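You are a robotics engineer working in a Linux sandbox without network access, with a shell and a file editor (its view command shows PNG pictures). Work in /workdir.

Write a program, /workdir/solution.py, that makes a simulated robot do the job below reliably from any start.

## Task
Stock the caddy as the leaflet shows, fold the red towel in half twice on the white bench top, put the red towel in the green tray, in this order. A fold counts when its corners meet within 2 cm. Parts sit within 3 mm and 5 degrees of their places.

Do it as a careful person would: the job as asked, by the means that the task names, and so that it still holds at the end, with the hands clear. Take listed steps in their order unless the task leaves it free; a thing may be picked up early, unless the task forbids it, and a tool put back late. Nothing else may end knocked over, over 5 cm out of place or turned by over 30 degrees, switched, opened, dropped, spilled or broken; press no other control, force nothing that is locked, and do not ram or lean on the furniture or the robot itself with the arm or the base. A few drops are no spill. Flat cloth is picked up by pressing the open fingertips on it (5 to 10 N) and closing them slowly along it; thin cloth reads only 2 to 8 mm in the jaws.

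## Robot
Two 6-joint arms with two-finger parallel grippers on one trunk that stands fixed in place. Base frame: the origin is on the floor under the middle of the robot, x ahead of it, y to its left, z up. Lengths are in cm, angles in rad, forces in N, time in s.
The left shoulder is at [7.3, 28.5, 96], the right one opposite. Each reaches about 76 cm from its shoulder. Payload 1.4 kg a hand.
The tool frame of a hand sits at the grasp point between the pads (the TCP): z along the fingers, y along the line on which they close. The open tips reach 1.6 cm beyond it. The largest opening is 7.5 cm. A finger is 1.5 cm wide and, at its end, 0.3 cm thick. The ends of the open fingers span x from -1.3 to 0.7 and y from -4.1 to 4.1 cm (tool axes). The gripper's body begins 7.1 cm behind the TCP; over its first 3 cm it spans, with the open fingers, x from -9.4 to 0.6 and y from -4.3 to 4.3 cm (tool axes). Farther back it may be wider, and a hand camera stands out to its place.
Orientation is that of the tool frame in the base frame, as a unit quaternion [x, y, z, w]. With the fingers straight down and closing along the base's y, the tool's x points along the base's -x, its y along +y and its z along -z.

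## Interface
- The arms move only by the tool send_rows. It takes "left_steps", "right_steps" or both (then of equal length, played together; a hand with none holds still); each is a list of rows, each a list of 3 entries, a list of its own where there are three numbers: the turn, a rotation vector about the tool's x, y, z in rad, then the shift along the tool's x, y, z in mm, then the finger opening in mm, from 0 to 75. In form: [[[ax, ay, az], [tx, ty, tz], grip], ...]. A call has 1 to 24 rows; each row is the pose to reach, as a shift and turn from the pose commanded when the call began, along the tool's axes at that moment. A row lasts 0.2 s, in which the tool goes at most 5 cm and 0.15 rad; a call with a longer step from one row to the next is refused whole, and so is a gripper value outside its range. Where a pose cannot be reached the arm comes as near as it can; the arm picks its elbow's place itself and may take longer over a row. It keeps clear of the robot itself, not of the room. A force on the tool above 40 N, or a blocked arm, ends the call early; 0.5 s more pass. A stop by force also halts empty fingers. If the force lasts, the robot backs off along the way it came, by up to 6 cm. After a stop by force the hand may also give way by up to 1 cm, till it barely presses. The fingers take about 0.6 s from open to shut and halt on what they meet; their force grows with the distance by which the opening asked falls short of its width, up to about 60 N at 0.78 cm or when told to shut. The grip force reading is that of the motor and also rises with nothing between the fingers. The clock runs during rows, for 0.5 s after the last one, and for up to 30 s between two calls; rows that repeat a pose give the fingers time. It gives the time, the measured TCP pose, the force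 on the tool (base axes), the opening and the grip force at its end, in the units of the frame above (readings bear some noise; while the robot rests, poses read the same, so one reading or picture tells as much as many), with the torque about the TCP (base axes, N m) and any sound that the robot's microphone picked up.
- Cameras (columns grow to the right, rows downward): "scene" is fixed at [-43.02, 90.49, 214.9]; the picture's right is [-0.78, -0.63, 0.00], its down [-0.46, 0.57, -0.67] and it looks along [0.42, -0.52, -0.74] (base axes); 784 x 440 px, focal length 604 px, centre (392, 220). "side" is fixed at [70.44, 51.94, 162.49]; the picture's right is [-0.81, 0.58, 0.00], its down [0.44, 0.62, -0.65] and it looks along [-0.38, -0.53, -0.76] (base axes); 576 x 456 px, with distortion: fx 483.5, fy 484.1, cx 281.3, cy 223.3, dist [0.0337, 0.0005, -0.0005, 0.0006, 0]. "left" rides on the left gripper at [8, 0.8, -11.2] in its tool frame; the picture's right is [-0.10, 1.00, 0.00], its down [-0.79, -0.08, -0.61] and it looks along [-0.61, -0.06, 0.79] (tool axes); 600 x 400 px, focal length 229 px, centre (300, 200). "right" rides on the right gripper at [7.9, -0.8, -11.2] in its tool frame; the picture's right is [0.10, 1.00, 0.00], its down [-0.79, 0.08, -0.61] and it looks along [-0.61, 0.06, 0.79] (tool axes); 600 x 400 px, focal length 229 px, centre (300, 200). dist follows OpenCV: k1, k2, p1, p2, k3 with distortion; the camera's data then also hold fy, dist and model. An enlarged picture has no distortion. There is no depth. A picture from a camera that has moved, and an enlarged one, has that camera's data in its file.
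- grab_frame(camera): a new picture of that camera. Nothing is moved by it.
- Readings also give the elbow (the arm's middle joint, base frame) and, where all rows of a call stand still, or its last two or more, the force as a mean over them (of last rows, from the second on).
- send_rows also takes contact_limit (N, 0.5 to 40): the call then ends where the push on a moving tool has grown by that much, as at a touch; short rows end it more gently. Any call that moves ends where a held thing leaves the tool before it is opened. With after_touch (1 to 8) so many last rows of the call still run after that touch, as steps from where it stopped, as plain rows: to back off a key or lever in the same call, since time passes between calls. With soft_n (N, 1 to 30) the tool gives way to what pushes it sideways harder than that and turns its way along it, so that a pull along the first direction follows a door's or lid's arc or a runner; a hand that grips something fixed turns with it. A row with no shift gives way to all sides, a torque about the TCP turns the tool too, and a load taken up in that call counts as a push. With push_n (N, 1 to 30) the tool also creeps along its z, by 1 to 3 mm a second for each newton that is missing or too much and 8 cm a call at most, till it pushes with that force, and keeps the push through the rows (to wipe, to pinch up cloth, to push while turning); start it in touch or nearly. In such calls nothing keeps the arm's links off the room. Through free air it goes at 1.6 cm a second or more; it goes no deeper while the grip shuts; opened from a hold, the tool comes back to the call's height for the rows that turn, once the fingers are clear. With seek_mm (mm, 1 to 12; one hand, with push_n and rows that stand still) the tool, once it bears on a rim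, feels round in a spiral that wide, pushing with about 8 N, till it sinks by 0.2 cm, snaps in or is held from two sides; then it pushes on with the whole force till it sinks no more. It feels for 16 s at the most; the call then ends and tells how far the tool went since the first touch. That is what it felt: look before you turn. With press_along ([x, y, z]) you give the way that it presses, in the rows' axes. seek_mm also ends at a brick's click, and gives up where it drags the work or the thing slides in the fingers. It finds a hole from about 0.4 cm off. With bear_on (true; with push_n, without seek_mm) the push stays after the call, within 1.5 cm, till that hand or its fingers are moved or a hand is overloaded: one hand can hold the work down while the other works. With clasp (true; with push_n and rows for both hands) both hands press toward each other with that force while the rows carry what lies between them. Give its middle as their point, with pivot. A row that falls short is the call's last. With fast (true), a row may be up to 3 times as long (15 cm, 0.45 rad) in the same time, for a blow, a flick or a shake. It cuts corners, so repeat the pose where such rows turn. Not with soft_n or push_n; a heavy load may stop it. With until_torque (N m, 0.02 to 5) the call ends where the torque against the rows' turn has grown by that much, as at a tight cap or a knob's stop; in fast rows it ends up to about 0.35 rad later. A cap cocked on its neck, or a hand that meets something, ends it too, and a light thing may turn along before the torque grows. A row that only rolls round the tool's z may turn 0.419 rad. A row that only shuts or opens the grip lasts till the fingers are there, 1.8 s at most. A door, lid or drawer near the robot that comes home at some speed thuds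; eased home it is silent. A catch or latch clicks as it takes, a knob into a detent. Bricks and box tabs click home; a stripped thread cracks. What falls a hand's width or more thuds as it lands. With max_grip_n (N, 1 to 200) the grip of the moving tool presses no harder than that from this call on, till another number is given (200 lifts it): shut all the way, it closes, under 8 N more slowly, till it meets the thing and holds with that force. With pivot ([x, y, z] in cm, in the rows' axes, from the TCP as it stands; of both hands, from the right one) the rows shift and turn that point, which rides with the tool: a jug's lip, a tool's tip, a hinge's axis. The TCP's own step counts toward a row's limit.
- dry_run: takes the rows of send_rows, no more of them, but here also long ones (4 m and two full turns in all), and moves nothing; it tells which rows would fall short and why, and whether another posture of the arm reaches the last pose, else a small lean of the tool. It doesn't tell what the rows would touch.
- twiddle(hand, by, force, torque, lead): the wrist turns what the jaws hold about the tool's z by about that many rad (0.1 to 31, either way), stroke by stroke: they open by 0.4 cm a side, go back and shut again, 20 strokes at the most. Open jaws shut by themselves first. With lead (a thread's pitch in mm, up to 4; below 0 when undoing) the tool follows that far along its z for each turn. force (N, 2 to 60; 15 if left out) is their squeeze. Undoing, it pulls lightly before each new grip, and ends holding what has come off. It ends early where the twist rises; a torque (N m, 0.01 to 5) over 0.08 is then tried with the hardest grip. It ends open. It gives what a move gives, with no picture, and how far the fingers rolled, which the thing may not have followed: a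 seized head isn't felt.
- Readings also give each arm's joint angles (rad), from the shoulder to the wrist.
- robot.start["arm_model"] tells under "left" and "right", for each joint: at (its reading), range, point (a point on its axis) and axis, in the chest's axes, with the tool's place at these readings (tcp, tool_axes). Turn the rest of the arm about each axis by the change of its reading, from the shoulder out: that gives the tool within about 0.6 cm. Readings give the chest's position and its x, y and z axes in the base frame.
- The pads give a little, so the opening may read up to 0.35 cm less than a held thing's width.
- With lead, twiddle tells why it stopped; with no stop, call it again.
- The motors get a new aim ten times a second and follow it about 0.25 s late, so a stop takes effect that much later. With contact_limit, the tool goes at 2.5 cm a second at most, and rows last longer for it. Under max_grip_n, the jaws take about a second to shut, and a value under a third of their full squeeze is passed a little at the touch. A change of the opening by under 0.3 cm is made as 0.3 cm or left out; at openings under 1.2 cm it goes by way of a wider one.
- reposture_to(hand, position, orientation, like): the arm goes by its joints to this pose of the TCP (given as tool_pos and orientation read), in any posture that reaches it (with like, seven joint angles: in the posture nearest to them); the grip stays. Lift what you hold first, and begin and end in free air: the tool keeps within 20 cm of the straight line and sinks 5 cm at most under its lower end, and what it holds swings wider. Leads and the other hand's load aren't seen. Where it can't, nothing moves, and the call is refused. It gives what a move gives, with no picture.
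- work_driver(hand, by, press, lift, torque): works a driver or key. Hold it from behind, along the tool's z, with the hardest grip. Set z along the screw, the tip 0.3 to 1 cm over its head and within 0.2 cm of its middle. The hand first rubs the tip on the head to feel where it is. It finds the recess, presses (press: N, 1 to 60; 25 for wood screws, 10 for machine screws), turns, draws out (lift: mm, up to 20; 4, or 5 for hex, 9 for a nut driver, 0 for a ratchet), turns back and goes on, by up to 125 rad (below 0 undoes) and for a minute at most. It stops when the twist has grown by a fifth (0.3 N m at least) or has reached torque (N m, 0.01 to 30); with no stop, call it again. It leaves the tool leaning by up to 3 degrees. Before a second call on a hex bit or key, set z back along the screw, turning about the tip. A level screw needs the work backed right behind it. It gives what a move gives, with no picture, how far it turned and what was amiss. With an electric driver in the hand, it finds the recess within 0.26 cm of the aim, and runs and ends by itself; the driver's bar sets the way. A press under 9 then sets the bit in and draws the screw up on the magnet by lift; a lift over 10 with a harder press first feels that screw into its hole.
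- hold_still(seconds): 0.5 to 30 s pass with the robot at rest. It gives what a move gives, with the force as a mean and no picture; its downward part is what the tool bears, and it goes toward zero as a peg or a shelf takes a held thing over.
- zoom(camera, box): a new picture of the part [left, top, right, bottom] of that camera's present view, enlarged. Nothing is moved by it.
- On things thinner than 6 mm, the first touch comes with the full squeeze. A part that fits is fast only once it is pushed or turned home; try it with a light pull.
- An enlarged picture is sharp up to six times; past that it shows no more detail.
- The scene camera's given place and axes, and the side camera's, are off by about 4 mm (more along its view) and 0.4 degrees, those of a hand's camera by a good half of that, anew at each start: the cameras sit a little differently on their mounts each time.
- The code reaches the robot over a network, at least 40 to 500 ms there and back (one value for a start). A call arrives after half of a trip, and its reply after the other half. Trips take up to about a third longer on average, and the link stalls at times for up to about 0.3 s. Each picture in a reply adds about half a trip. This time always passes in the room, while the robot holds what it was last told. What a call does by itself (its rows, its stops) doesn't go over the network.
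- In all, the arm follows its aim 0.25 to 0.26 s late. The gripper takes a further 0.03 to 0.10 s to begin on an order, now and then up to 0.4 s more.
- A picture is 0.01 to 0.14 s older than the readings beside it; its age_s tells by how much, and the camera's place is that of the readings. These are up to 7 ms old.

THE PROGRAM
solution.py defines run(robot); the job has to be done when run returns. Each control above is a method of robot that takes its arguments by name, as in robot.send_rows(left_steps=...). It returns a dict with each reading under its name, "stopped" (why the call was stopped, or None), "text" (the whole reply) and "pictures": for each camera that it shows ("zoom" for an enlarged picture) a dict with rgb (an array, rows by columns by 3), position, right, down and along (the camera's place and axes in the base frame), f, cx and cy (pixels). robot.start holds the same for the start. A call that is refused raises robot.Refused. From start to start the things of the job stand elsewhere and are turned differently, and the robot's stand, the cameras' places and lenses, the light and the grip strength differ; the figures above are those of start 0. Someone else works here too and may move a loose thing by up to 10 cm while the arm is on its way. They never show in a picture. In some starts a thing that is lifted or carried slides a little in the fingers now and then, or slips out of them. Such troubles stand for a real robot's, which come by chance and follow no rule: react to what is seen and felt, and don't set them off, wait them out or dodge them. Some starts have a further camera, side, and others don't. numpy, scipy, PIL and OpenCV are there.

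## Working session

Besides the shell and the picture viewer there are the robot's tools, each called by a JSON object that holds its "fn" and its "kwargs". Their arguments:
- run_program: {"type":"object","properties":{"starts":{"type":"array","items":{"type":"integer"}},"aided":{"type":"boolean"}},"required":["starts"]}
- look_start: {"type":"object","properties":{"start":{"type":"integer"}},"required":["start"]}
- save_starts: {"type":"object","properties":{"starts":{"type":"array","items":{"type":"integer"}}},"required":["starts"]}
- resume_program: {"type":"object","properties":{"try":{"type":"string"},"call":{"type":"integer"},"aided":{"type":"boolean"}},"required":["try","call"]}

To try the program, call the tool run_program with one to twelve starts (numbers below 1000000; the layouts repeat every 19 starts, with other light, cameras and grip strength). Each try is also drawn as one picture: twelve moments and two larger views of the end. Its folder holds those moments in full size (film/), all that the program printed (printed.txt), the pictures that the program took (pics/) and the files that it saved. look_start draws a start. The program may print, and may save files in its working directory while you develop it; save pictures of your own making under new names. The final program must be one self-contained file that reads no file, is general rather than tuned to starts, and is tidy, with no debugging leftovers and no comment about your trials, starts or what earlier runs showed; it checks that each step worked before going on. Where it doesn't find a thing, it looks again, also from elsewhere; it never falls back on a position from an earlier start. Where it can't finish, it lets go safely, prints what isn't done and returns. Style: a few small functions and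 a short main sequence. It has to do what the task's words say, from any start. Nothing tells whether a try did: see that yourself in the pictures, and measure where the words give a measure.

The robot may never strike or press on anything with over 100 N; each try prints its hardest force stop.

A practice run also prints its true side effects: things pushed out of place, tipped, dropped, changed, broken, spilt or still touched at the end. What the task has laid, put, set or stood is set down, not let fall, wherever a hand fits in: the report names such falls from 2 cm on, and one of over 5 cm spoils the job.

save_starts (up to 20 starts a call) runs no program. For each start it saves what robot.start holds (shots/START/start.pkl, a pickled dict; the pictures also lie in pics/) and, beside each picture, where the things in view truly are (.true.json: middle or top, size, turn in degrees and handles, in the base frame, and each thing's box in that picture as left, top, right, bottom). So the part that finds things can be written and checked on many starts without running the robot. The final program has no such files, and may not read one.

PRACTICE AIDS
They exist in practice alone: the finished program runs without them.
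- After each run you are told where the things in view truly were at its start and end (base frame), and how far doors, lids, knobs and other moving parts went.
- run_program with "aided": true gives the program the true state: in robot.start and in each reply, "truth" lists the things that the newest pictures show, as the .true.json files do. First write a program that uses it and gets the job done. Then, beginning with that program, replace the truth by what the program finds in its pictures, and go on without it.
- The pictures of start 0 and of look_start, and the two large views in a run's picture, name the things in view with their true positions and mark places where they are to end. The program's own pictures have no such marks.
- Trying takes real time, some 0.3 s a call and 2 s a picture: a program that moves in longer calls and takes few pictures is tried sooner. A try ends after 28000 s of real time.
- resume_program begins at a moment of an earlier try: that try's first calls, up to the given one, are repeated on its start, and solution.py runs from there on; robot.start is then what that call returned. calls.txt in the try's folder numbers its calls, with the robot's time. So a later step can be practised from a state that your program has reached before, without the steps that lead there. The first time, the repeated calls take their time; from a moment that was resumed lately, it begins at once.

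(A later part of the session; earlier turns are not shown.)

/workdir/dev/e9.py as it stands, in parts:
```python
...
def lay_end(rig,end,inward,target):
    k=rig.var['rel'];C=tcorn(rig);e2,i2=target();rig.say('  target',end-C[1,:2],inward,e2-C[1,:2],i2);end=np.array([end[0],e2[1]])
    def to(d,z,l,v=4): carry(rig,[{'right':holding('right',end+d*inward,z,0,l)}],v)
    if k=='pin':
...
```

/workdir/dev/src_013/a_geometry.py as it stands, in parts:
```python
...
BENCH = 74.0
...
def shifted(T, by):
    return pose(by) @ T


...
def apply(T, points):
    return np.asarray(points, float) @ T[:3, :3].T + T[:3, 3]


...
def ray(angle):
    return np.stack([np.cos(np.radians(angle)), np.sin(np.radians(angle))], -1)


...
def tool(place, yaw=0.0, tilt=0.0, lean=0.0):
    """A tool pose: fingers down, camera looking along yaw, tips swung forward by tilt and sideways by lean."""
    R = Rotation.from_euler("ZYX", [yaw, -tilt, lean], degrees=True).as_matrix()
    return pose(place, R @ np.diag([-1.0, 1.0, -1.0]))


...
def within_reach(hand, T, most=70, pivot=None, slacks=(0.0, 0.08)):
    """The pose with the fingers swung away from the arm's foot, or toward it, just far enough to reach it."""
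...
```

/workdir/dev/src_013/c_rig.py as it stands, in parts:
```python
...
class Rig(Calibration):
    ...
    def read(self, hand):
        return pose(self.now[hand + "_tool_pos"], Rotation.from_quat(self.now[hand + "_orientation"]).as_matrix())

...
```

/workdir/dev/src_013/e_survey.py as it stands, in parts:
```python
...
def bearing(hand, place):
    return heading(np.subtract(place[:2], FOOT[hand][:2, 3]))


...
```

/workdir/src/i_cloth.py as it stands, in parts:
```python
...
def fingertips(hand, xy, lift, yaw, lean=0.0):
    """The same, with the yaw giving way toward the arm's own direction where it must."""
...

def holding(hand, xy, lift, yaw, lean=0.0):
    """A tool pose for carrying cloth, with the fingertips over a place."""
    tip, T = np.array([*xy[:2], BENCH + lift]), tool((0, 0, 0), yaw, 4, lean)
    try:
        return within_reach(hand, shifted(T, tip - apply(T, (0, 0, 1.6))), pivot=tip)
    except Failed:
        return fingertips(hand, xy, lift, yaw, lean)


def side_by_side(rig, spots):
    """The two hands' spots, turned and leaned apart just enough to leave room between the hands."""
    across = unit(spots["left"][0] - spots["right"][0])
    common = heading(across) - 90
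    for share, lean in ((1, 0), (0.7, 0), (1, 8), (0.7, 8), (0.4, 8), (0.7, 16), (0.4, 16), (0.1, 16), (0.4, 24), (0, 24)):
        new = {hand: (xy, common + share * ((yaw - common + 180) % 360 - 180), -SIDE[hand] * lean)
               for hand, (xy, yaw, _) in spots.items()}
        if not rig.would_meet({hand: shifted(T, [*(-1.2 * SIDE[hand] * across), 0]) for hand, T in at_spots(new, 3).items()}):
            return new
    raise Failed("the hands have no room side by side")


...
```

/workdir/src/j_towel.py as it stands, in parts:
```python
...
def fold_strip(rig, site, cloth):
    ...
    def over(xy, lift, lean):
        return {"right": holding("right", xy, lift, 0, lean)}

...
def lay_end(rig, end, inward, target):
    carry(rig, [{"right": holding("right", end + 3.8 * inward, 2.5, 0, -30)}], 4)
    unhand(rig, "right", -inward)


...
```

```bash
cd /workdir/dev; cat wr.py; python3 mock.py "[18,2,1,3,0]" 2>&1 | cut -c1-170 | head -60
```

```text
KIND={'horn':'signal horn','lotion':'sun lotion bottle','spray':'sting spray can','teal':'lesson wax block','grey':'lesson wax block'}
def true_rel(rig,name):
    "true centre of the nearest such item, relative to its seat's centre, in the true caddy frame"
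    tr=rig.now.get('truth') or [];c=[t for t in tr if t['name']=='lesson caddy' and 'centre' in t]
    if c: rig.tc=standing(c[0]['centre'],c[0]['yaw']+90,77)
    c=[t for t in tr if t['name']==KIND.get(name,'face zinc stick')]
    if not c or not hasattr(rig,'tc'): return None
    f=lambda t:apply(inv(rig.tc),t['centre'])-[*POCKETS[name][:2],height(name)/2]
    t=min(c,key=lambda t:norm(f(t)[:2]));return f(t),t['tilt']
def wrap(fn,before=None,after=None):
    f=globals()[fn]
    def g(*a,**k):
        if before: before(*a,**k)
        r=f(*a,**k)
        if after: after(r,*a,**k)
        return r
    globals()[fn]=g
def _tag(t):
    def b(rig,name=None,*a,**k): rig.tag=t;rig.extra['name']=name if isinstance(name,str) else None
    return b
wrap('survey',_tag('survey'),lambda r,rig,names:rig.say('survey',{k:v[:2,3].round(1).tolist() for k,v in r.items()}))
def _tk(rig,name,things): rig.tag='take';rig.extra=dict(name=name,things=dict(things))
wrap('take',_tk,lambda r,rig,name,things:rig.say('take',name,r is not None,rig.width('right'),rig.now['right_gripper_force'],'moved',(things[name]-rig.extra['things'][name])[:2,3],'tilt',round(np.degrees(np.arcsin(-rig.at('right')[2,0])))))
def _sb(rig,held,filled): rig.tag='sight';rig.extra.update(name=held.name,item=held.pose,first=held.first,filled=list(filled))
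def _sa(r,rig,held,filled):
    if not r: return rig.say('  sight NO CADDY')
    name=held.name;I=inv(seat(rig,name,0))@held.at();t=true_rel(rig,name)
    rig.say('  sight',name,'foot',foot(rig,held),'dheld',(held.pose-held.first)[:3,3],round(angle_between(held.pose,held.first),1),'err',t and apply(I,UP*height(name)/2)-UP*height(name)/2-t[0],'tilt',round(np.degrees(np.arccos(min(I[2,2],1))),1),t and t[1])
wrap('sight',_sb,_sa)
def _lb(rig,held,aim): rig.trace=lambda:foot(rig,held);rig.traced=[]
def _la(r,rig,held,aim): rig.trace=None;rig.say('  lower',r,held.name,len(rig.traced),' '.join(str(v) for v in rig.traced[-5:]),'true',true_rel(rig,held.name))
wrap('lower_in',_lb,_la)
wrap('is_seated',_tag('seated'),lambda r,rig,name:rig.say('  seated',r,true_rel(rig,name)))
wrap('refind_caddy',lambda rig,*a:rig.say('REFIND'))

wrap('look_again',None,lambda r,rig,name,T:rig.say('LOOKAGAIN',name,None if r is None else (r-T)[:2,3]))
wrap('put_back',lambda rig,name,g:rig.say('PUTBACK',name))

_slip=Held.slip
def _sl(s,view):
    r=_slip(s,view);x=twist(r)
    if norm(x*[10,10,10,1,1,1])>.25: s.rig.say('  SLID',s.name,x)
    return r
Held.slip=_sl
_mv=Rig.move
def _m(s,*a,**k):
    r=_mv(s,*a,**k)
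    if r and 'blocked' in r: s.say('BLOCKED',s.tag,traceback.extract_stack()[-2].name,traceback.extract_stack()[-3].name)
    return r
Rig.move=_m
[141 1 p8] DONE False
[142 1 p10] DONE False
[141 1 p8] DONE False
[139 1 p8] DONE False
[140 1 p8] DONE False
===== 18
  !!limit right [38.9  4.8 78.3] [0.88 1.38 0.39 1.49 1.18 0.97] g fold_strip lay_end unhand
===== 2
  !!limit right [47.9  8.  75.9] [0.67 1.44 0.36 1.07 1.64 0.67] g fold_strip lay_end send
  !!limit right [47.9 10.  77.1] [0.69 1.48 0.24 1.13 1.64 0.69] g fold_strip lay_end _m
===== 1
  !!limit right [38.8  9.6 78.2] [0.93 1.42 0.28 1.42 1.19 1.03] g fold_strip lay_end unhand
===== 3
  !!limit right [39.  -0.1 78.4] [0.81 1.36 0.48 1.56 1.16 0.91] g fold_strip lay_end unhand
===== 0
```

```bash
cd /workdir; python3 - <<'E'
import re
p='src/i_cloth.py';s=open(p).read()
old=s[s.index('def holding('):s.index('def side_by_side')]
new='''def holding(hand, xy, lift, yaw, lean=0.0, spare=0.0):
    """A tool pose for carrying cloth, with the fingertips over a place and some reach to spare."""
    out = np.r_[spare * ray(bearing(hand, xy)), 0]
    tip, T = np.array([*xy[:2], BENCH + lift]) + out, tool((0, 0, 0), yaw, 4, lean)
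    try:
        return shifted(within_reach(hand, shifted(T, tip - apply(T, (0, 0, 1.6))), pivot=tip), -out)
    except Failed:
        return fingertips(hand, xy, lift, yaw, lean)


'''
open(p,'w').write(s.replace(old,new))
p='src/j_towel.py';s=open(p).read()
s=s.replace('''return {"right": holding("right", xy, lift, 0, lean)}''','''return {"right": holding("right", xy, lift, 0, lean, 3)}''')
s=s.replace('holding("right", end + 3.8 * inward, 2.5, 0, -30)','holding("right", end + 3.8 * inward, 2.5, 0, -30, 3)')
open(p,'w').write(s)
p='dev/e9.py';s=open(p).read()
s=s.replace("holding('right',end+d*inward,z,0,l)","holding('right',end+d*inward,z,0,l,3)")
open(p,'w').write(s)
E
dev/build.sh dev/xlog.py dev/tab.py dev/wr.py dev/e9.py; cd dev; python3 mock.py "[18,2,1,3,0]" 2>&1 | cut -c1-170 | head -60
```

```text
1696 solution.py
[141 1 p8] DONE False
[142 1 p10] DONE False
[141 1 p8] DONE False
[139 1 p8] DONE False
[140 1 p8] DONE False
===== 18
===== 2
===== 1
===== 3
===== 0
```

{"fn": "run_program", "kwargs": {"starts": [75,59,57,72,66,69,71,64,60,61,63,65], "aided": true}}

```text
start 75: the program ran to its end; ended at 567 s after 486 calls; force stops 0; side effects: none; picture: runs/014_start75/film.png
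truly, at the start (base frame, cm): signal horn middle [35.5, -13.9, 80.2], turned 36.0 degrees; sun lotion bottle middle [28.3, -29.0, 80.0], turned -43.0 degrees; sting spray can middle [19.9, -27.6, 79.4], turned 101.0 degrees; lesson wax block middle [21.9, -47.6, 76.7], turned -13.0 degrees; lesson wax block middle [39.0, -49.3, 76.7], turned -134.0 degrees; face zinc stick middle [25.2, -20.4, 77.5], turned 116.0 degrees; face zinc stick middle [23.0, -56.3, 77.5], turned -60.0 degrees; face zinc stick middle [28.0, -41.5, 77.5], turned 35.0 degrees; face zinc stick middle [21.7, -15.3, 77.5], turned 23.0 degrees; red towel middle [34.1, 9.0, 75.9], its own corners [[22.1, 9.0, 74.3], [36.6, 13.9, 74.3], [48.4, 10.4, 76.9], [27.1, -5.4, 74.3]], 34% lying open; white bench top top [51.6, 7.0, 74.0], turned -90.0 degrees; green tray top [34.6, 43.0, 74.4], turned -90.0 degrees; lesson caddy middle [43.1, -30.5, 75.5], turned -90.0 degrees
truly, at the end (base frame, cm): signal horn middle [49.1, -23.4, 81.0], turned 65.0 degrees; sun lotion bottle middle [49.2, -30.6, 80.8], turned -123.0 degrees; sting spray can middle [49.2, -37.4, 80.2], turned 52.0 degrees; lesson wax block middle [42.9, -25.6, 77.5], turned -90.0 degrees; lesson wax block middle [42.9, -35.6, 77.5], turned 90.0 degrees; face zinc stick middle [37.2, -22.3, 78.3], turned 106.0 degrees; face zinc stick middle [37.2, -27.7, 78.3], turned 90.0 degrees; face zinc stick middle [37.2, -33.1, 78.3], turned 135.0 degrees; face zinc stick middle [37.2, -38.6, 78.3], turned -27.0 degrees; red towel middle [32.5, 9.8, 76.3], its own corners [[22.0, 9.0, 74.3], [36.6, 13.8, 74.4], [47.8, 7.3, 77.0], [21.8, 0.2, 74.3]], 31% lying open; white bench top top [51.6, 7.0, 74.0], turned -90.0 degrees; green tray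 top [34.6, 43.0, 74.4], turned -90.0 degrees; green tray middle [34.6, 43.0, 76.0], turned -90.0 degrees; lesson caddy middle [43.1, -30.5, 75.5], turned -90.0 degrees

start 59: the program ran to its end; ended at 879 s after 573 calls; force stops 0; side effects: none; picture: runs/014_start59/film.png
truly, at the start (base frame, cm): signal horn middle [48.0, -41.0, 80.2], turned -2.0 degrees; sun lotion bottle middle [49.1, -34.8, 80.0], turned -102.0 degrees; sting spray can middle [47.1, -13.6, 79.4], turned 85.0 degrees; lesson wax block middle [39.2, -48.1, 76.7], turned -73.0 degrees; lesson wax block middle [39.2, -31.9, 76.7], turned -6.0 degrees; face zinc stick middle [62.1, -49.0, 77.5], turned -98.0 degrees; face zinc stick middle [55.6, -39.8, 77.5], turned -78.0 degrees; face zinc stick middle [45.9, -5.2, 77.5], turned 143.0 degrees; face zinc stick middle [49.4, -23.3, 77.5], turned 12.0 degrees; red towel middle [55.2, 14.5, 75.9], its own corners [[46.8, 23.9, 74.3], [59.9, 18.4, 74.3], [68.4, 6.9, 76.8], [41.1, 3.7, 74.3]], 37% lying open; white bench top top [71.6, 12.0, 74.0], turned -90.0 degrees; green tray top [54.6, 48.0, 74.4], turned -90.0 degrees
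truly, at the end (base frame, cm): signal horn middle [52.9, -43.9, 76.0], turned 78.0 degrees; sun lotion bottle middle [69.1, -25.6, 80.8], turned -29.0 degrees; sting spray can middle [69.2, -32.4, 80.2], turned 63.0 degrees; lesson wax block middle [39.2, -48.1, 76.7], turned -73.0 degrees; lesson wax block middle [39.2, -31.9, 76.7], turned -6.0 degrees; face zinc stick middle [62.1, -49.0, 77.5], turned -98.0 degrees; face zinc stick middle [58.9, -42.1, 75.3], turned 94.0 degrees; face zinc stick middle [44.2, -12.1, 75.3], turned -88.0 degrees; face zinc stick middle [49.4, -23.3, 77.5], turned 12.0 degrees; red towel middle [48.5, 15.4, 75.8], its own corners [[49.8, 26.1, 74.3], [51.9, 16.5, 74.3], [45.4, 1.0, 75.0], [45.6, 11.5, 74.8]], 27% lying open; white bench top top [71.6, 12.0, 74.0], turned -90.0 degrees; green tray top [54.6, 48.0, 74.4], turned -90.0 degrees; green tray middle [54.6, 48.0, 76.0], turned -90.0 degrees

start 57: the program ran to its end; ended at 637 s after 482 calls; force stops 0; side effects: none; picture: runs/014_start57/film.png
truly, at the start (base frame, cm): signal horn middle [30.0, -32.8, 80.2], turned 179.0 degrees; sun lotion bottle middle [25.6, -50.3, 80.0], turned -160.0 degrees; sting spray can middle [26.9, -41.4, 79.4], turned -7.0 degrees; lesson wax block middle [27.7, -61.5, 76.7], turned -65.0 degrees; lesson wax block middle [34.0, -41.8, 76.7], turned 98.0 degrees; face zinc stick middle [46.4, -61.5, 77.5], turned 45.0 degrees; face zinc stick middle [42.3, -55.6, 77.5], turned -101.0 degrees; face zinc stick middle [32.7, -23.3, 77.5], turned 30.0 degrees; face zinc stick middle [28.1, -11.9, 77.5], turned -30.0 degrees; red towel middle [45.8, -2.7, 75.9], its own corners [[34.5, 2.8, 74.3], [49.3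, 1.8, 74.3], [60.0, -5.5, 77.5], [35.0, -15.9, 74.3]], 35% lying open; white bench top top [56.6, -3.0, 74.0], turned -90.0 degrees; green tray top [39.6, 33.0, 74.4], turned -90.0 degrees; lesson caddy middle [48.1, -40.5, 75.5], turned -90.0 degrees; green tray middle [39.6, 33.0, 76.0], turned -90.0 degrees
truly, at the end (base frame, cm): signal horn middle [54.1, -33.5, 81.0], turned -112.0 degrees; sun lotion bottle middle [54.3, -40.6, 80.8], turned -160.0 degrees; sting spray can middle [54.2, -47.5, 80.2], turned 44.0 degrees; lesson wax block middle [47.9, -35.6, 77.5], turned -90.0 degrees; lesson wax block middle [48.0, -45.6, 77.5], turned 90.0 degrees; face zinc stick middle [42.3, -32.3, 78.3], turned 135.0 degrees; face zinc stick middle [42.3, -37.9, 78.3], turned -140.0 degrees; face zinc stick middle [42.3, -43.3, 78.3], turned -60.0 degrees; face zinc stick middle [42.3, -48.6, 78.3], turned -99.0 degrees; red towel middle [34.7, -2.8, 75.2], its own corners [[20.7, 16.5, 74.4], [48.5, 7.8, 74.9], [23.3, -22.6, 74.8], [39.7, -12.5, 74.3]], 45% lying open; white bench top top [56.6, -3.0, 74.0], turned -90.0 degrees; green tray top [39.6, 33.0, 74.4], turned -90.0 degrees; green tray middle [39.6, 33.0, 76.0], turned -90.0 degrees; lesson caddy middle [48.2, -40.5, 75.5], turned -90.0 degrees

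start 72: the program ran to its end; ended at 949 s after 557 calls; force stops 2, the hardest at 40 N; side effects: none; picture: runs/014_start72/film.png
truly, at the start (base frame, cm): signal horn middle [57.0, -63.2, 80.2], turned -17.0 degrees; sun lotion bottle middle [35.2, -32.7, 80.0], turned -14.0 degrees; sting spray can middle [35.7, -14.5, 79.4], turned 152.0 degrees; lesson wax block middle [36.3, -60.8, 76.7], turned 34.0 degrees; lesson wax block middle [36.0, -50.7, 76.7], turned 144.0 degrees; face zinc stick middle [39.8, -26.3, 77.5], turned 78.0 degrees; face zinc stick middle [45.7, -47.6, 77.5], turned -92.0 degrees; face zinc stick middle [54.3, -21.0, 77.5], turned 85.0 degrees; face zinc stick middle [38.9, -39.3, 77.5], turned 140.0 degrees; red towel middle [53.0, 1.1, 75.9], its own corners [[43.6, 9.2, 74.3], [57.8, 4.8, 74.5], [66.7, -5.2, 76.5], [40.0, -9.4, 74.3]], 36% lying open; white bench top top [66.6, -3.0, 74.0], turned -90.0 degrees; green tray top [49.6, 33.0, 74.4], turned -90.0 degrees; green tray middle [49.6, 33.0, 76.0], turned -90.0 degrees
truly, at the end (base frame, cm): signal horn middle [64.2, -33.5, 81.0], turned -36.0 degrees; sun lotion bottle middle [64.2, -40.5, 80.8], turned -23.0 degrees; sting spray can middle [64.2, -47.5, 80.2], turned 102.0 degrees; lesson wax block middle [58.0, -35.5, 77.5], turned -90.0 degrees; lesson wax block middle [58.0, -45.5, 77.5], turned -90.0 degrees; face zinc stick middle [52.2, -32.3, 78.3], turned 118.0 degrees; face zinc stick middle [52.2, -37.7, 78.3], turned -32.0 degrees; face zinc stick middle [52.2, -43.2, 78.3], turned 5.0 degrees; face zinc stick middle [52.2, -48.7, 78.3], turned 141.0 degrees; red towel middle [43.7, -3.0, 75.0], its own corners [[30.4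, 14.2, 76.3], [55.4, 6.3, 75.5], [31.3, -23.2, 75.8], [57.4, -14.8, 74.3]], 47% lying open; white bench top top [66.6, -3.0, 74.0], turned -90.0 degrees; green tray top [49.6, 33.0, 74.4], turned -90.0 degrees; green tray middle [49.6, 33.0, 76.0], turned -90.0 degrees; lesson caddy middle [58.1, -40.5, 75.5], turned -90.0 degrees

start 66: the program ran to its end; ended at 773 s after 544 calls; force stops 0; side effects: none; picture: runs/014_start66/film.png
truly, at the start (base frame, cm): signal horn middle [38.7, -54.1, 80.2], turned -72.0 degrees; sun lotion bottle middle [44.3, -31.6, 80.0], turned -82.0 degrees; sting spray can middle [50.0, -12.7, 79.4], turned 165.0 degrees; lesson wax block middle [41.9, -37.9, 76.7], turned 168.0 degrees; lesson wax block middle [31.9, -51.6, 76.7], turned 93.0 degrees; face zinc stick middle [36.2, -12.0, 77.5], turned -86.0 degrees; face zinc stick middle [34.7, -39.4, 77.5], turned 97.0 degrees; face zinc stick middle [35.2, -21.0, 77.5], turned -105.0 degrees; face zinc stick middle [44.3, -44.9, 77.5], turned 17.0 degrees; red towel middle [56.5, 1.9, 75.9], its own corners [[45.3, 7.5, 74.3], [59.9, 6.5, 74.3], [71.1, -0.8, 76.7], [46.1, -11.1, 74.9]], 34% lying open; white bench top top [66.6, 7.0, 74.0], turned -90.0 degrees; green tray top [49.6, 43.0, 74.4], turned -90.0 degrees
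truly, at the end (base frame, cm): signal horn middle [64.1, -23.5, 81.0], turned -82.0 degrees; sun lotion bottle middle [64.2, -30.5, 80.8], turned -91.0 degrees; sting spray can middle [64.2, -37.6, 80.2], turned 136.0 degrees; lesson wax block middle [58.0, -25.4, 77.5], turned -90.0 degrees; lesson wax block middle [58.0, -35.5, 77.5], turned 90.0 degrees; face zinc stick middle [52.2, -22.3, 78.3], turned -66.0 degrees; face zinc stick middle [52.2, -27.7, 78.3], turned 167.0 degrees; face zinc stick middle [52.1, -33.1, 78.3], turned -75.0 degrees; face zinc stick middle [52.2, -38.6, 78.3], turned 27.0 degrees; red towel middle [42.2, 5.0, 75.3], its own corners [[30.2, 24.5, 75.1], [57.3, 14.3, 75.1], [30.5, -11.8, 76.1], [38.5, -7.4, 74.2]], 43% lying open; white bench top top [66.6, 7.0, 74.0], turned -90.0 degrees; green tray top [49.6, 43.0, 74.4], turned -90.0 degrees; green tray middle [49.6, 43.0, 76.0], turned -90.0 degrees; lesson caddy middle [58.1, -30.5, 75.5], turned -90.0 degrees

start 69: the program ran to its end; ended at 697 s after 502 calls; force stops 0; side effects: none; picture: runs/014_start69/film.png
truly, at the start (base frame, cm): signal horn middle [42.2, -22.7, 80.2], turned -140.0 degrees; sun lotion bottle middle [35.0, -12.1, 80.0], turned -17.0 degrees; sting spray can middle [42.6, -30.6, 79.4], turned -157.0 degrees; lesson wax block middle [45.6, -51.7, 76.7], turned 0.0 degrees; lesson wax block middle [40.3, -58.3, 76.7], turned -18.0 degrees; face zinc stick middle [35.9, -35.8, 77.5], turned -29.0 degrees; face zinc stick middle [35.3, -28.2, 77.5], turned 68.0 degrees; face zinc stick middle [50.8, -46.2, 77.5], turned 177.0 degrees; face zinc stick middle [37.1, -48.0, 77.5], turned -131.0 degrees; red towel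 middle [45.8, 10.5, 75.9], its own corners [[37.5, 19.6, 74.3], [50.9, 14.3, 74.5], [59.2, 3.1, 76.4], [32.0, -0.1, 74.3]], 37% lying open; white bench top top [66.6, 7.0, 74.0], turned -90.0 degrees; green tray top [49.6, 43.0, 74.4], turned -90.0 degrees; lesson caddy middle [58.1, -30.5, 75.5], turned -90.0 degrees
truly, at the end (base frame, cm): signal horn middle [64.2, -23.6, 81.0], turned 170.0 degrees; sun lotion bottle middle [64.2, -30.6, 80.8], turned -57.0 degrees; sting spray can middle [64.1, -37.5, 80.2], turned 180.0 degrees; lesson wax block middle [57.9, -25.6, 77.5], turned -90.0 degrees; lesson wax block middle [58.0, -35.6, 77.5], turned -90.0 degrees; face zinc stick middle [52.2, -22.3, 78.3], turned 31.0 degrees; face zinc stick middle [52.1, -27.7, 78.3], turned 118.0 degrees; face zinc stick middle [52.2, -33.1, 78.3], turned -113.0 degrees; face zinc stick middle [52.2, -38.5, 78.3], turned -110.0 degrees; red towel middle [43.5, 4.8, 76.1], its own corners [[32.3, 8.0, 74.4], [39.5, 15.6, 74.3], [50.9, 11.2, 74.3], [50.7, 7.2, 74.3]], 21% lying open; white bench top top [66.6, 7.0, 74.0], turned -90.0 degrees; green tray top [49.6, 43.0, 74.4], turned -90.0 degrees; green tray middle [49.6, 43.0, 76.0], turned -90.0 degrees; lesson caddy middle [58.1, -30.5, 75.5], turned -90.0 degrees

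start 71: the program ran to its end; ended at 637 s after 487 calls; force stops 3, the hardest at 48 N; side effects: none; picture: runs/014_start71/film.png
truly, at the start (base frame, cm): signal horn middle [43.3, -12.6, 80.2], turned -166.0 degrees; sun lotion bottle middle [63.1, -47.1, 80.0], turned -152.0 degrees; sting spray can middle [32.6, -24.3, 79.4], turned -164.0 degrees; lesson wax block middle [37.0, -44.2, 76.7], turned 133.0 degrees; lesson wax block middle [43.4, -34.7, 76.7], turned -57.0 degrees; face zinc stick middle [39.0, -52.4, 77.5], turned 159.0 degrees; face zinc stick middle [43.8, -57.8, 77.5], turned -163.0 degrees; face zinc stick middle [36.6, -15.2, 77.5], turned 141.0 degrees; face zinc stick middle [38.9, -26.7, 77.5], turned -63.0 degrees; red towel middle [49.7, 10.8, 75.9], its own corners [[39.4, 17.3, 74.3], [53.8, 15.2, 74.3], [64.1, 7.6, 76.7], [38.7, -1.4, 74.3]], 34% lying open; white bench top top [66.6, 7.0, 74.0], turned -90.0 degrees; green tray top [49.6, 43.0, 74.4], turned -90.0 degrees
truly, at the end (base frame, cm): signal horn middle [64.2, -23.5, 81.0], turned 133.0 degrees; sun lotion bottle middle [64.2, -30.5, 80.8], turned -143.0 degrees; sting spray can middle [64.2, -37.4, 80.2], turned 176.0 degrees; lesson wax block middle [58.0, -25.5, 77.5], turned -90.0 degrees; lesson wax block middle [57.9, -35.5, 77.5], turned -90.0 degrees; face zinc stick middle [52.2, -22.3, 78.3], turned -111.0 degrees; face zinc stick middle [52.2, -27.9, 78.3], turned -124.0 degrees; face zinc stick middle [52.2, -33.1, 78.3], turned 161.0 degrees; face zinc stick middle [52.2, -38.6, 78.3], turned -84.0 degrees; red towel middle [42.1, 15.3, 76.0], its own corners [[38.2, 31.2, 74.8], [49.7, 14.4, 77.3], [54.0, 15.4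, 74.3], [39.8, 10.3, 74.2]], 27% lying open; white bench top top [66.6, 7.0, 74.0], turned -90.0 degrees; green tray top [49.1, 42.6, 74.4], turned -90.0 degrees; green tray middle [49.1, 42.6, 76.0], turned -90.0 degrees

start 64: the program ran to its end; ended at 829 s after 551 calls; force stops 0; side effects: none; picture: runs/014_start64/film.png
truly, at the start (base frame, cm): signal horn middle [27.5, -32.1, 80.2], turned -81.0 degrees; sun lotion bottle middle [25.0, -56.0, 80.0], turned 168.0 degrees; sting spray can middle [32.9, -12.6, 79.4], turned 54.0 degrees; lesson wax block middle [43.5, -47.1, 76.7], turned 180.0 degrees; lesson wax block middle [29.0, -45.0, 76.7], turned -90.0 degrees; face zinc stick middle [38.2, -56.7, 77.5], turned -64.0 degrees; face zinc stick middle [42.7, -10.5, 77.5], turned 8.0 degrees; face zinc stick middle [32.9, -36.6, 77.5], turned -6.0 degrees; face zinc stick middle [34.0, -31.4, 77.5], turned -72.0 degrees; red towel middle [37.6, 8.1, 75.9], its own corners [[25.4, 10.2, 74.3], [39.4, 13.6, 74.3], [51.8, 11.1, 76.9], [32.7, -7.9, 74.3]], 35% lying open; white bench top top [56.6, 7.0, 74.0], turned -90.0 degrees; green tray top [39.6, 43.0, 74.4], turned -90.0 degrees; lesson caddy middle [48.1, -30.5, 75.5], turned -90.0 degrees
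truly, at the end (base frame, cm): signal horn middle [28.7, -32.7, 80.2], turned -91.0 degrees; sun lotion bottle middle [54.3, -30.6, 80.8], turned -152.0 degrees; sting spray can middle [54.3, -37.4, 80.2], turned 15.0 degrees; lesson wax block middle [43.5, -47.1, 76.7], turned 180.0 degrees; lesson wax block middle [29.0, -45.0, 76.7], turned -90.0 degrees; face zinc stick middle [38.2, -56.7, 77.5], turned -64.0 degrees; face zinc stick middle [42.7, -10.5, 77.5], turned 8.0 degrees; face zinc stick middle [32.9, -36.6, 77.5], turned -6.0 degrees; face zinc stick middle [34.0, -31.4, 77.5], turned -72.0 degrees; red towel middle [36.4, 8.0, 74.6], its own corners [[21.6, 26.7, 74.3], [44.3, 24.2, 74.3], [52.2, -10.6, 76.1], [23.6, -13.3, 74.3]], 88% lying open; white bench top top [56.6, 7.0, 74.0], turned -90.0 degrees; green tray top [39.6, 43.0, 74.4], turned -90.0 degrees; green tray middle [39.6, 43.0, 76.0], turned -90.0 degrees; lesson caddy middle [48.2, -30.5, 75.5], turned -90.0 degrees

start 60: the program ran to its end; ended at 761 s after 471 calls; force stops 0; side effects: none; picture: runs/014_start60/film.png
truly, at the start (base frame, cm): signal horn middle [55.0, -50.5, 80.2], turned 82.0 degrees; sun lotion bottle middle [29.5, -40.5, 80.0], turned -66.0 degrees; sting spray can middle [44.9, -17.4, 79.4], turned 161.0 degrees; lesson wax block middle [36.2, -56.0, 76.7], turned -13.0 degrees; lesson wax block middle [46.9, -56.2, 76.7], turned 26.0 degrees; face zinc stick middle [32.8, -22.7, 77.5], turned 66.0 degrees; face zinc stick middle [36.9, -50.9, 77.5], turned 178.0 degrees; face zinc stick middle [39.0, -26.4, 77.5], turned -71.0 degrees; face zinc stick middle [38.3, -15.5, 77.5], turned -157.0 degrees; red towel middle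 [41.6, 6.2, 75.9], its own corners [[29.4, 6.6, 74.3], [43.1, 11.7, 74.4], [54.7, 11.3, 77.2], [39.2, -10.8, 74.3]], 35% lying open; white bench top top [61.6, 2.0, 74.0], turned -90.0 degrees; green tray top [44.6, 38.0, 74.4], turned -90.0 degrees
truly, at the end (base frame, cm): signal horn middle [59.2, -28.6, 81.0], turned 32.0 degrees; sun lotion bottle middle [59.2, -35.5, 80.8], turned -36.0 degrees; sting spray can middle [59.2, -42.5, 80.2], turned 131.0 degrees; lesson wax block middle [52.9, -30.5, 77.5], turned -90.0 degrees; lesson wax block middle [53.0, -40.5, 77.5], turned -90.0 degrees; face zinc stick middle [47.1, -27.3, 78.3], turned 105.0 degrees; face zinc stick middle [47.2, -32.7, 78.3], turned -102.0 degrees; face zinc stick middle [47.2, -38.3, 78.3], turned -141.0 degrees; face zinc stick middle [47.2, -43.7, 78.3], turned 163.0 degrees; red towel middle [28.7, -11.8, 74.7], its own corners [[30.9, 6.1, 74.3], [32.4, 6.5, 74.3], [40.9, -16.4, 74.5], [39.4, -18.4, 75.9]], 34% lying open; white bench top top [61.6, 2.0, 74.0], turned -90.0 degrees; green tray top [44.6, 38.0, 74.4], turned -90.0 degrees; lesson caddy middle [53.1, -35.5, 75.5], turned -90.0 degrees

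start 61: the program ran to its end; ended at 541 s after 390 calls; force stops 0; side effects: none; picture: runs/014_start61/film.png
truly, at the start (base frame, cm): signal horn middle [37.5, -29.0, 80.2], turned -42.0 degrees; sun lotion bottle middle [36.4, -40.8, 80.0], turned -85.0 degrees; sting spray can middle [29.6, -12.5, 79.4], turned 164.0 degrees; lesson wax block middle [28.7, -48.3, 76.7], turned -90.0 degrees; lesson wax block middle [37.2, -52.1, 76.7], turned -45.0 degrees; face zinc stick middle [29.3, -36.3, 77.5], turned -22.0 degrees; face zinc stick middle [34.3, -62.0, 77.5], turned -163.0 degrees; face zinc stick middle [34.5, -21.0, 77.5], turned 174.0 degrees; face zinc stick middle [30.7, -29.6, 77.5], turned 35.0 degrees; red towel middle [44.9, 2.6, 76.0], its own corners [[33.6, 6.7, 74.3], [48.0, 7.5, 74.3], [59.5, 2.5, 76.8], [36.6, -12.5, 74.3]], 35% lying open; white bench top top [61.6, 2.0, 74.0], turned -90.0 degrees; green tray top [44.6, 38.0, 74.4], turned -90.0 degrees; lesson caddy middle [53.1, -35.5, 75.5], turned -90.0 degrees
truly, at the end (base frame, cm): signal horn middle [59.0, -28.6, 81.0], turned 16.0 degrees; sun lotion bottle middle [59.2, -35.6, 80.8], turned -115.0 degrees; sting spray can middle [59.1, -42.4, 80.2], turned 114.0 degrees; lesson wax block middle [53.0, -30.5, 77.5], turned -90.0 degrees; lesson wax block middle [52.9, -40.5, 77.5], turned -90.0 degrees; face zinc stick middle [47.2, -27.3, 78.3], turned 68.0 degrees; face zinc stick middle [47.2, -32.9, 78.3], turned -133.0 degrees; face zinc stick middle [47.2, -38.2, 78.3], turned 94.0 degrees; face zinc stick middle [47.2, -43.7, 78.3], turned 6.0 degrees; red towel middle [44.6, 2.5, 75.9], its own corners [[31.3, 7.0, 74.5], [48.0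, 7.5, 74.3], [59.8, 1.5, 76.8], [36.0, -13.3, 74.3]], 38% lying open; white bench top top [61.6, 2.0, 74.0], turned -90.0 degrees; green tray top [44.6, 38.0, 74.4], turned -90.0 degrees; lesson caddy middle [53.1, -35.5, 75.5], turned -90.0 degrees; green tray middle [44.6, 38.0, 76.0], turned -90.0 degrees

start 63: the program ran to its end; ended at 682 s after 539 calls; force stops 0; side effects: none; picture: runs/014_start63/film.png
truly, at the start (base frame, cm): signal horn middle [52.7, -9.4, 80.2], turned 132.0 degrees; sun lotion bottle middle [33.6, -32.4, 80.0], turned -128.0 degrees; sting spray can middle [33.2, -19.5, 79.4], turned -104.0 degrees; lesson wax block middle [36.1, -45.8, 76.7], turned -162.0 degrees; lesson wax block middle [24.0, -39.0, 76.7], turned -158.0 degrees; face zinc stick middle [24.5, -21.3, 77.5], turned 66.0 degrees; face zinc stick middle [50.5, -49.9, 77.5], turned 69.0 degrees; face zinc stick middle [27.6, -53.3, 77.5], turned -46.0 degrees; face zinc stick middle [37.5, -13.0, 77.5], turned 162.0 degrees; red towel middle [42.2, 9.2, 76.0], its own corners [[30.9, 12.8, 74.3], [45.1, 14.2, 74.3], [56.7, 9.8, 76.4], [34.5, -5.5, 74.3]], 34% lying open; white bench top top [56.6, 7.0, 74.0], turned -90.0 degrees; green tray top [39.6, 43.0, 74.4], turned -90.0 degrees; lesson caddy middle [48.1, -30.5, 75.5], turned -90.0 degrees
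truly, at the end (base frame, cm): signal horn middle [54.2, -23.4, 81.0], turned 169.0 degrees; sun lotion bottle middle [54.2, -30.6, 80.8], turned -178.0 degrees; sting spray can middle [54.0, -37.5, 80.2], turned -134.0 degrees; lesson wax block middle [48.0, -25.5, 77.5], turned 90.0 degrees; lesson wax block middle [47.9, -35.5, 77.5], turned 90.0 degrees; face zinc stick middle [42.2, -22.3, 78.3], turned 57.0 degrees; face zinc stick middle [42.0, -27.7, 78.3], turned 139.0 degrees; face zinc stick middle [42.1, -33.1, 78.3], turned 55.0 degrees; face zinc stick middle [42.2, -38.6, 78.3], turned 122.0 degrees; red towel middle [39.8, -1.2, 76.2], its own corners [[33.9, -11.4, 78.0], [29.6, -5.3, 77.4], [49.5, 9.8, 74.3], [49.1, 8.3, 74.4]], 21% lying open; white bench top top [56.6, 7.0, 74.0], turned -90.0 degrees; green tray top [39.6, 43.0, 74.4], turned -90.0 degrees; lesson caddy middle [48.1, -30.5, 75.5], turned -90.0 degrees; green tray middle [39.6, 43.0, 76.0], turned -90.0 degrees

start 65: the program ran to its end; ended at 866 s after 593 calls; force stops 3, the hardest at 40 N; side effects: none; picture: runs/014_start65/film.png
truly, at the start (base frame, cm): signal horn middle [29.0, -46.8, 80.2], turned -169.0 degrees; sun lotion bottle middle [36.5, -45.5, 80.0], turned 46.0 degrees; sting spray can middle [38.5, -36.2, 79.4], turned -96.0 degrees; lesson wax block middle [36.0, -61.1, 76.7], turned 97.0 degrees; lesson wax block middle [56.2, -54.5, 76.7], turned -160.0 degrees; face zinc stick middle [38.1, -23.6, 77.5], turned -130.0 degrees; face zinc stick middle [29.3, -53.4, 77.5], turned 11.0 degrees; face zinc stick middle [30.0, -27.1, 77.5], turned 126.0 degrees; face zinc stick middle [31.9, -14.2, 77.5], turned -94.0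 degrees; red towel middle [50.1, -4.3, 75.9], its own corners [[38.0, -3.3, 74.3], [52.2, 0.7, 74.3], [64.5, -1.6, 76.3], [44.6, -19.4, 74.3]], 34% lying open; white bench top top [61.6, 2.0, 74.0], turned -90.0 degrees; green tray top [44.6, 38.0, 74.4], turned -90.0 degrees; lesson caddy middle [53.1, -35.5, 75.5], turned -90.0 degrees
truly, at the end (base frame, cm): signal horn middle [59.2, -28.6, 81.0], turned -82.0 degrees; sun lotion bottle middle [59.1, -35.6, 80.8], turned 6.0 degrees; sting spray can middle [59.2, -42.4, 80.2], turned -93.0 degrees; lesson wax block middle [53.0, -30.5, 77.5], turned -90.0 degrees; lesson wax block middle [53.0, -40.6, 77.5], turned 91.0 degrees; face zinc stick middle [47.2, -27.3, 78.3], turned -91.0 degrees; face zinc stick middle [47.2, -32.7, 78.3], turned 112.0 degrees; face zinc stick middle [47.1, -38.3, 78.3], turned 26.0 degrees; face zinc stick middle [47.2, -43.6, 78.3], turned -144.0 degrees; red towel middle [41.4, 0.6, 75.2], its own corners [[27.7, 19.1, 74.4], [54.2, 10.4, 75.0], [28.4, -18.3, 75.9], [55.3, -9.6, 74.6]], 47% lying open; white bench top top [61.6, 2.0, 74.0], turned -90.0 degrees; green tray top [44.6, 38.0, 74.4], turned -90.0 degrees; green tray middle [44.6, 38.0, 76.0], turned -90.0 degrees; lesson caddy middle [53.1, -35.5, 75.5], turned -90.0 degrees
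```

```bash
cd /workdir/runs; for s in 75 57 61 64; do echo == $s; sed -n '/STOCKED\|FAILED/,$p' 014_start$s/log.txt | grep -v "carried\|prepinch" | cut -c1-190 | head -24; done
```

```text
== 75
[356 525 p58] STOCKED
[361 535 p61] TRAY [-1.12  0.82] [22.08 29.04] 0.0 False
[364 543 p63] EDGE 20.0 14.3
[366 546 p65] SEE area 380 [22.4  25.75] yaw 18.6 [36.54  8.78] True flat False far [12.57 -3.4 ] [-5.47 -9.27]
[366 546 p65] > spread
[366 551 p65] SBS [ 23.6   9.7   2.7 -16. ] [27.9 -3.4 40.4 16. ]
[370 558 p67]   aim [0.56 0.6 ] [0.73 1.21]
[373 563 p67] NOTE left  proached as far as the arm can: row 6 (row 6: the arm would meet the other arm; short by 1.0 cm and 0.157 rad) spread
[374 565 p67] NOTE left  pproached as far as the arm can: row 1 (row 1: the arm would meet the other arm; short by 1.1 cm and 0.07 rad) spread
[374 565 p67] BLOCKED spread press gather
[379 587 p67] FAIL spread the fingers hold no cloth
[386 611 p69] SEE area 371 [20.42 27.18] yaw 4.2 [36.28  7.59] True flat False far [12.79 -3.87] [-3.95 -8.48]
[386 611 p69] > spread
[386 614 p69] SBS [ 23.5   9.8  -1.5 -16. ] [27.3 -1.9 37.9 16. ]
[391 619 p71]   aim [0.75 0.97] [0.91 0.98]
[393 622 p71] NOTE left  pproached as far as the arm can: row 4 (row 4: the arm would meet the other arm; short by 0.4 cm and 0.07 rad) spread
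[393 622 p71] BLOCKED spread press gather
[394 625 p71] NOTE left  proached as far as the arm can: row 1 (row 1: the arm would meet the other arm; short by 0.9 cm and 0.052 rad) spread
[394 625 p71] BLOCKED spread press gather
[404 666 p71] FAIL spread the fingers hold no cloth
[413 689 p71] NOTE right approached as far as the arm can: row 2 (row 2: the arm would meet the other arm; short by 0.8 cm and 0.0 rad) spread
[416 695 p73] SEE area 361 [19.69 27.19] yaw 3.2 [36.2   7.91] True flat False far [12.53 -3.86] [-2.17 -5.05]
[416 695 p73] > spread
[416 698 p73] SBS [ 23.5  10.    6.2 -16. ] [26.6 -0.6 26.5 16. ]
== 57
[464 690 p65] STOCKED
[469 696 p67] TRAY [-0.37  0.52] [22.14 29.06] -0.5 False
[471 700 p69] EDGE 20.4 20.1
[473 703 p71] SEE area 414 [23.35 26.58] yaw 1.2 [49.27 -4.51] True flat False far [5.1  2.21] [-0.44 -3.2 ]
[473 703 p71] > spread
[473 704 p71] SBS [ 36.7   2.4 -28.9  -8. ] [ 37.2 -14.6  39.8   8. ]
[478 709 p73]   aim [ 1.06 -0.17] [1.05 1.05]
[497 768 p73]   pinched w 0.39 0.37 36.3 3.1 77.7 | 50.3 1.8 74.3 | 61.1 -6.5 77.4 | 35.8 -16.4 76.3 0.35 79.5 tips [36.3  2.7 76. ] [ 36.9 -15.   76. ]
[501 783 p73] STOP stopped in row 14 (right hand): the held thing left the tool; the commanded pose is now the measured one
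[520 834 p73] <spread w 2.99 2.99 23.1 13.9 76.7 | 50.7 20.6 77.3 | 44.0 -5.3 74.3 | 45.3 21.7 78.1 0.4 78.1 tips [21.9 14.6 96.3] [ 22.1 -21.4  96.4]
[523 842 p77] SEE area 471 [26.87 31.94] yaw 15.6 [41.66  6.94] True flat False far [2.95 1.46] [13.15  3.48]
[523 842 p77] > spread
[523 842 p77] SBS [ 24.5  12.6 -18.3   0. ] [43.9 -3.4 50.   0. ]
[528 848 p79]   aim [ 1.36 -1.2 ] [ -1.12 -25.57]
[536 877 p79]   pinched w 0.44 0.35 22.7 14.2 76.6 | 49.9 20.6 77.2 | 43.6 -5.5 75.6 | 44.2 21.7 77.8 0.38 78.2 tips [24.4 12.9 76.4] [44.4 -4.5 75.5]
[563 958 p79] <spread w 3.04 2.99 21.7 16.5 74.4 | 49.5 7.8 74.9 | 24.3 -22.6 74.8 | 40.7 -12.5 74.3 0.45 77.7 tips [21.9 14.5 96.3] [ 22.5 -21.1  96.4]
[564 962 p81] SEE area 500 [27.09 38.73] yaw -86.0 [36.38 -1.57] True flat False far [-0.47  0.53] [20.79  8.71]
[564 962 p81] > spread
[564 963 p81] SBS [ 22.5  16.  -50.    0. ] [ 25.1 -20.9  50.    0. ]
[568 968 p83]   aim [ 0.53 -0.77] [-15.58  -8.59]
[568 969 p83] FAIL spread [22. 16.] is out of the left hand's reach
[573 974 p85] SEE area 501 [27.05 38.74] yaw -85.6 [36.39 -1.39] True flat False far [-0.41  0.49] [20.97  9.04]
[573 974 p85] > spread
[573 975 p85] SBS [ 22.4  16.1 -50.    0. ] [ 25.  -20.9  50.    0. ]
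== 61
[418 622 p59] STOCKED
[422 627 p60] TRAY [0.23 0.3 ] [22.32 29.52] 0.0 False
[424 632 p62] EDGE 23.8 23.7
[427 638 p64] SEE area 412 [23.03 25.93] yaw 8.7 [47.44  1.22] True flat False far [5.98 2.3 ] [-3.49 -6.99]
[427 638 p64] > spread
[427 641 p64] SBS [ 34.4   6.7 -22.7  -8. ] [ 37.  -10.8  49.1   8. ]
[432 647 p66]   aim [ 1.11 -0.32] [0.81 1.06]
[444 688 p66] STOP stopped in row 4 (right hand): the held thing left the tool; the commanded pose is now the measured one
[446 693 p66] FAIL spread the fingers hold no cloth
[454 707 p68] SEE area 434 [24.22 26.92] yaw 12.7 [46.33  2.14] True flat False far [6.12 2.22] [-2.69 -5.11]
[454 707 p68] > spread
[454 708 p68] SBS [ 32.3   7.2 -20.    0. ] [ 36.6 -11.6  50.    0. ]
[459 713 p69] FAIL spread the towel is not to be seen
[464 719 p71] SEE area 436 [24.21 27.04] yaw 12.5 [46.36  2.04] True flat False far [5.49 2.66] [-3.08 -5.63]
[464 719 p71] > spread
[464 720 p71] SBS [ 32.3   7.2 -20.1   0. ] [ 36.5 -11.7  50.    0. ]
[469 726 p72] FAIL spread the towel is not to be seen
[474 732 p74] SEE area 438 [24.22 27.15] yaw 12.3 [46.43  2.07] True flat False far [5.88 2.2 ] [-2.93 -5.6 ]
[474 732 p74] > spread
[474 732 p74] SBS [ 32.3   7.3 -20.4   0. ] [ 36.4 -11.7  50.    0. ]
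[479 738 p75] FAIL spread the towel is not to be seen
[484 745 p77] SEE area 439 [24.23 27.25] yaw 12.5 [46.46  2.08] True flat False far [5.59 2.47] [-2.85 -5.57]
[484 745 p77] > spread
[484 746 p77] SBS [ 32.3   7.2 -20.    0. ] [ 36.7 -11.8  50.    0. ]
== 64
[570 901 p68] FAILED the horn thing is not in its pocket
[577 910 p70] TRAY [-0.22  0.16] [22.2  29.28] 0.0 False
[580 915 p72] EDGE 20.0 19.3
[585 922 p74] SEE area 403 [22.26 25.95] yaw 21.7 [40.87  7.72] True flat False far [13.86 -2.8 ] [ -4.78 -12.06]
[585 922 p74] > spread
[585 924 p74] SBS [26.9 10.2 -9.9 -8. ] [32.9 -5.1 50.   8. ]
[590 930 p76]   aim [ 1.23 -0.31] [0.5  1.39]
[604 978 p76]   pinched w 0.49 0.3 25.4 10.4 77.1 | 39.6 13.6 74.3 | 52.3 10.3 77.1 | 32.5 -8.1 76.4 0.34 79.5 tips [26.7 10.  76.3] [33.4 -6.5 76. ]
[625 1038 p76] <spread w 2.96 3.0 23.6 26.4 74.3 | 48.9 29.5 74.7 | 51.8 -10.8 77.6 | 23.0 -13.0 75.0 0.91 77.7 tips [22.4 23.9 96.5] [ 22.  -11.1  96.2]
[629 1047 p80] SEE area 1103 [31.22 40.5 ] yaw -85.7 [37.17  8.75] False flat False far [0.17 0.26] [2.31 0.48]
[629 1047 p80] > spread
[629 1047 p80] SBS [ 22.5  20.7 -39.1   0. ] [ 23.8 -11.6  50.    0. ]
[634 1052 p81] FAIL spread the towel's corner is not where it was
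[638 1058 p83] SEE area 1104 [31.23 40.43] yaw -85.6 [37.09  8.74] False flat False far [0.14 0.21] [2.4  0.55]
[638 1058 p83] > spread
[638 1061 p83] SBS [ 22.6  20.8 -39.8   0. ] [ 23.7 -11.4  50.    0. ]
[643 1065 p84] FAIL spread the towel's corner is not where it was
[648 1072 p86] SEE area 1102 [31.34 40.51] yaw -85.7 [37.13  8.69] False flat False far [0.18 0.2 ] [2.44 0.42]
[648 1072 p86] > spread
[648 1073 p86] SBS [ 22.6  20.1 -38.3   0. ] [ 23.6 -11.4  50.    0. ]
[653 1078 p87] FAIL spread the towel's corner is not where it was
[657 1087 p89] SEE area 1102 [31.03 40.5 ] yaw -85.6 [37.04  8.72] False flat False far [0.09 0.27] [2.23 0.49]
[657 1087 p89] > spread
[657 1088 p89] SBS [ 22.6  21.5 -41.5   0. ] [ 23.8 -11.5  50.    0. ]
```

```bash
cd /workdir/runs; for d in 014_*; do echo == $d $(sed -n '/STOCKED\|FAILED/,$p' $d/log.txt | grep "\] >\|FAIL\|Error" | sed 's/^\[[^]]*\] //' | cut -c1-45| uniq -c | tr -s ' ' | tr '\n' ';' | cut -c1-420); done
```

```text
== 014_start57 3 > spread; 1 FAIL spread [22. 16.] is out of the left hand; 1 > spread; 1 FAIL spread [22. 16.] is out of the left hand; 1 > spread; 1 FAIL spread [22. 16.] is out of the left hand; 1 > spread; 1 FAIL spread [22. 16.] is out of the left hand; 1 > spread; 1 FAIL spread [22. 16.] is out of the left hand; 1 > spread; 1 FAIL spread [22. 16.] is out of the left hand; 1 > spread; 1 FAIL spread [22. 16.] is out of the lef
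== 014_start59 1 FAILED the horn thing is not in its pocket; 1 > spread; 1 > fold_open; 1 > fold_strip; 1 FAIL fold_strip [73. 5.] is out of the right; 1 > spread; 1 FAIL spread the way is blocked; 1 > spread; 1 FAIL spread the way is blocked; 1 > spread; 1 FAIL spread the way is blocked; 1 > spread; 1 FAIL spread the way is blocked; 1 > spread; 1 FAIL spread the fingers hold no cloth; 1 > spread; 1 FAIL spread the fingers hold no
== 014_start60 2 > spread; 1 > fold_open; 1 > fold_strip; 2 > spread; 1 FAIL spread the towel's corner is not where i; 1 > spread; 1 FAIL spread the towel's corner is not where i; 1 > spread; 1 FAIL spread the towel's corner is not where i; 1 > spread; 1 FAIL spread the towel's corner is not where i; 1 > spread; 1 FAIL spread the towel's corner is not where i;
== 014_start61 1 > spread; 1 FAIL spread the fingers hold no cloth; 1 > spread; 1 FAIL spread the towel is not to be seen; 1 > spread; 1 FAIL spread the towel is not to be seen; 1 > spread; 1 FAIL spread the towel is not to be seen; 1 > spread; 1 FAIL spread the towel is not to be seen; 1 > spread; 1 FAIL spread the towel is not to be seen; 1 > spread; 1 FAIL spread the towel is not to be seen; 1 > spread; 1 FAIL spread the towel
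== 014_start63 1 > spread; 1 FAIL spread the fingers hold no cloth; 1 > spread; 1 > fold_open; 1 > fold_strip; 1 > spread; 1 FAIL spread the way is blocked; 1 > spread; 1 FAIL spread the way is blocked; 1 > spread; 1 FAIL spread the way is blocked; 1 > spread; 1 FAIL spread the way is blocked; 1 > spread; 1 FAIL spread the way is blocked; 1 > spread; 1 FAIL spread the way is blocked;
== 014_start64 1 FAILED the horn thing is not in its pocket; 2 > spread; 1 FAIL spread the towel's corner is not where i; 1 > spread; 1 FAIL spread the towel's corner is not where i; 1 > spread; 1 FAIL spread the towel's corner is not where i; 2 > spread; 1 FAIL spread the towel's corner is not where i; 2 > spread; 1 FAIL spread [23. 25.] is out of the left hand; 2 > spread; 1 FAIL spread the towel's corner is not where i;
== 014_start65 3 > spread; 1 FAIL spread the towel's corner is not where i; 4 > spread; 1 FAIL spread the towel's corner is not where i; 1 > spread; 1 FAIL spread the towel's corner is not where i; 1 > spread; 1 FAIL spread the towel's corner is not where i; 1 > spread;
== 014_start66 1 > spread; 1 FAIL spread the fingers hold no cloth; 1 > spread; 1 FAIL spread the fingers hold no cloth; 1 > spread; 1 FAIL spread the fingers hold no cloth; 2 > spread; 1 FAIL spread the towel's corner is not where i; 5 > spread;
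== 014_start69 1 > spread; 1 > fold_open; 1 > fold_strip; 1 > spread; 1 FAIL spread the way is blocked; 1 > spread; 1 FAIL spread the way is blocked; 1 > spread; 1 FAIL spread the way is blocked; 1 > spread; 1 FAIL spread the way is blocked; 1 > spread; 1 FAIL spread the way is blocked; 1 > spread; 1 FAIL spread the way is blocked; 1 > spread; 1 FAIL spread the way is blocked;
== 014_start71 1 > spread; 1 FAIL spread the fingers hold no cloth; 2 > spread; 1 > fold_open; 1 > fold_strip; 1 > spread; 1 FAIL spread the way is blocked; 1 > spread; 1 FAIL spread the way is blocked; 1 > spread; 1 FAIL spread the fingers hold no cloth; 1 > spread; 1 FAIL spread the towel's corner is not where i; 1 > spread; 1 FAIL spread the towel's corner is not where i;
== 014_start72 9 > spread; 1 FAIL spread the towel's corner is not where i; 1 > spread;
== 014_start75 1 > spread; 1 FAIL spread the fingers hold no cloth; 1 > spread; 1 FAIL spread the fingers hold no cloth; 1 > spread; 1 FAIL spread the fingers hold no cloth; 1 > spread; 1 FAIL spread the fingers hold no cloth; 1 > spread; 1 FAIL spread the fingers hold no cloth; 1 > spread; 1 FAIL spread the way is blocked; 1 > spread; 1 FAIL spread the way is blocked; 1 > spread; 1 FAIL spread the fingers hold no cloth; 1 > sprea
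```

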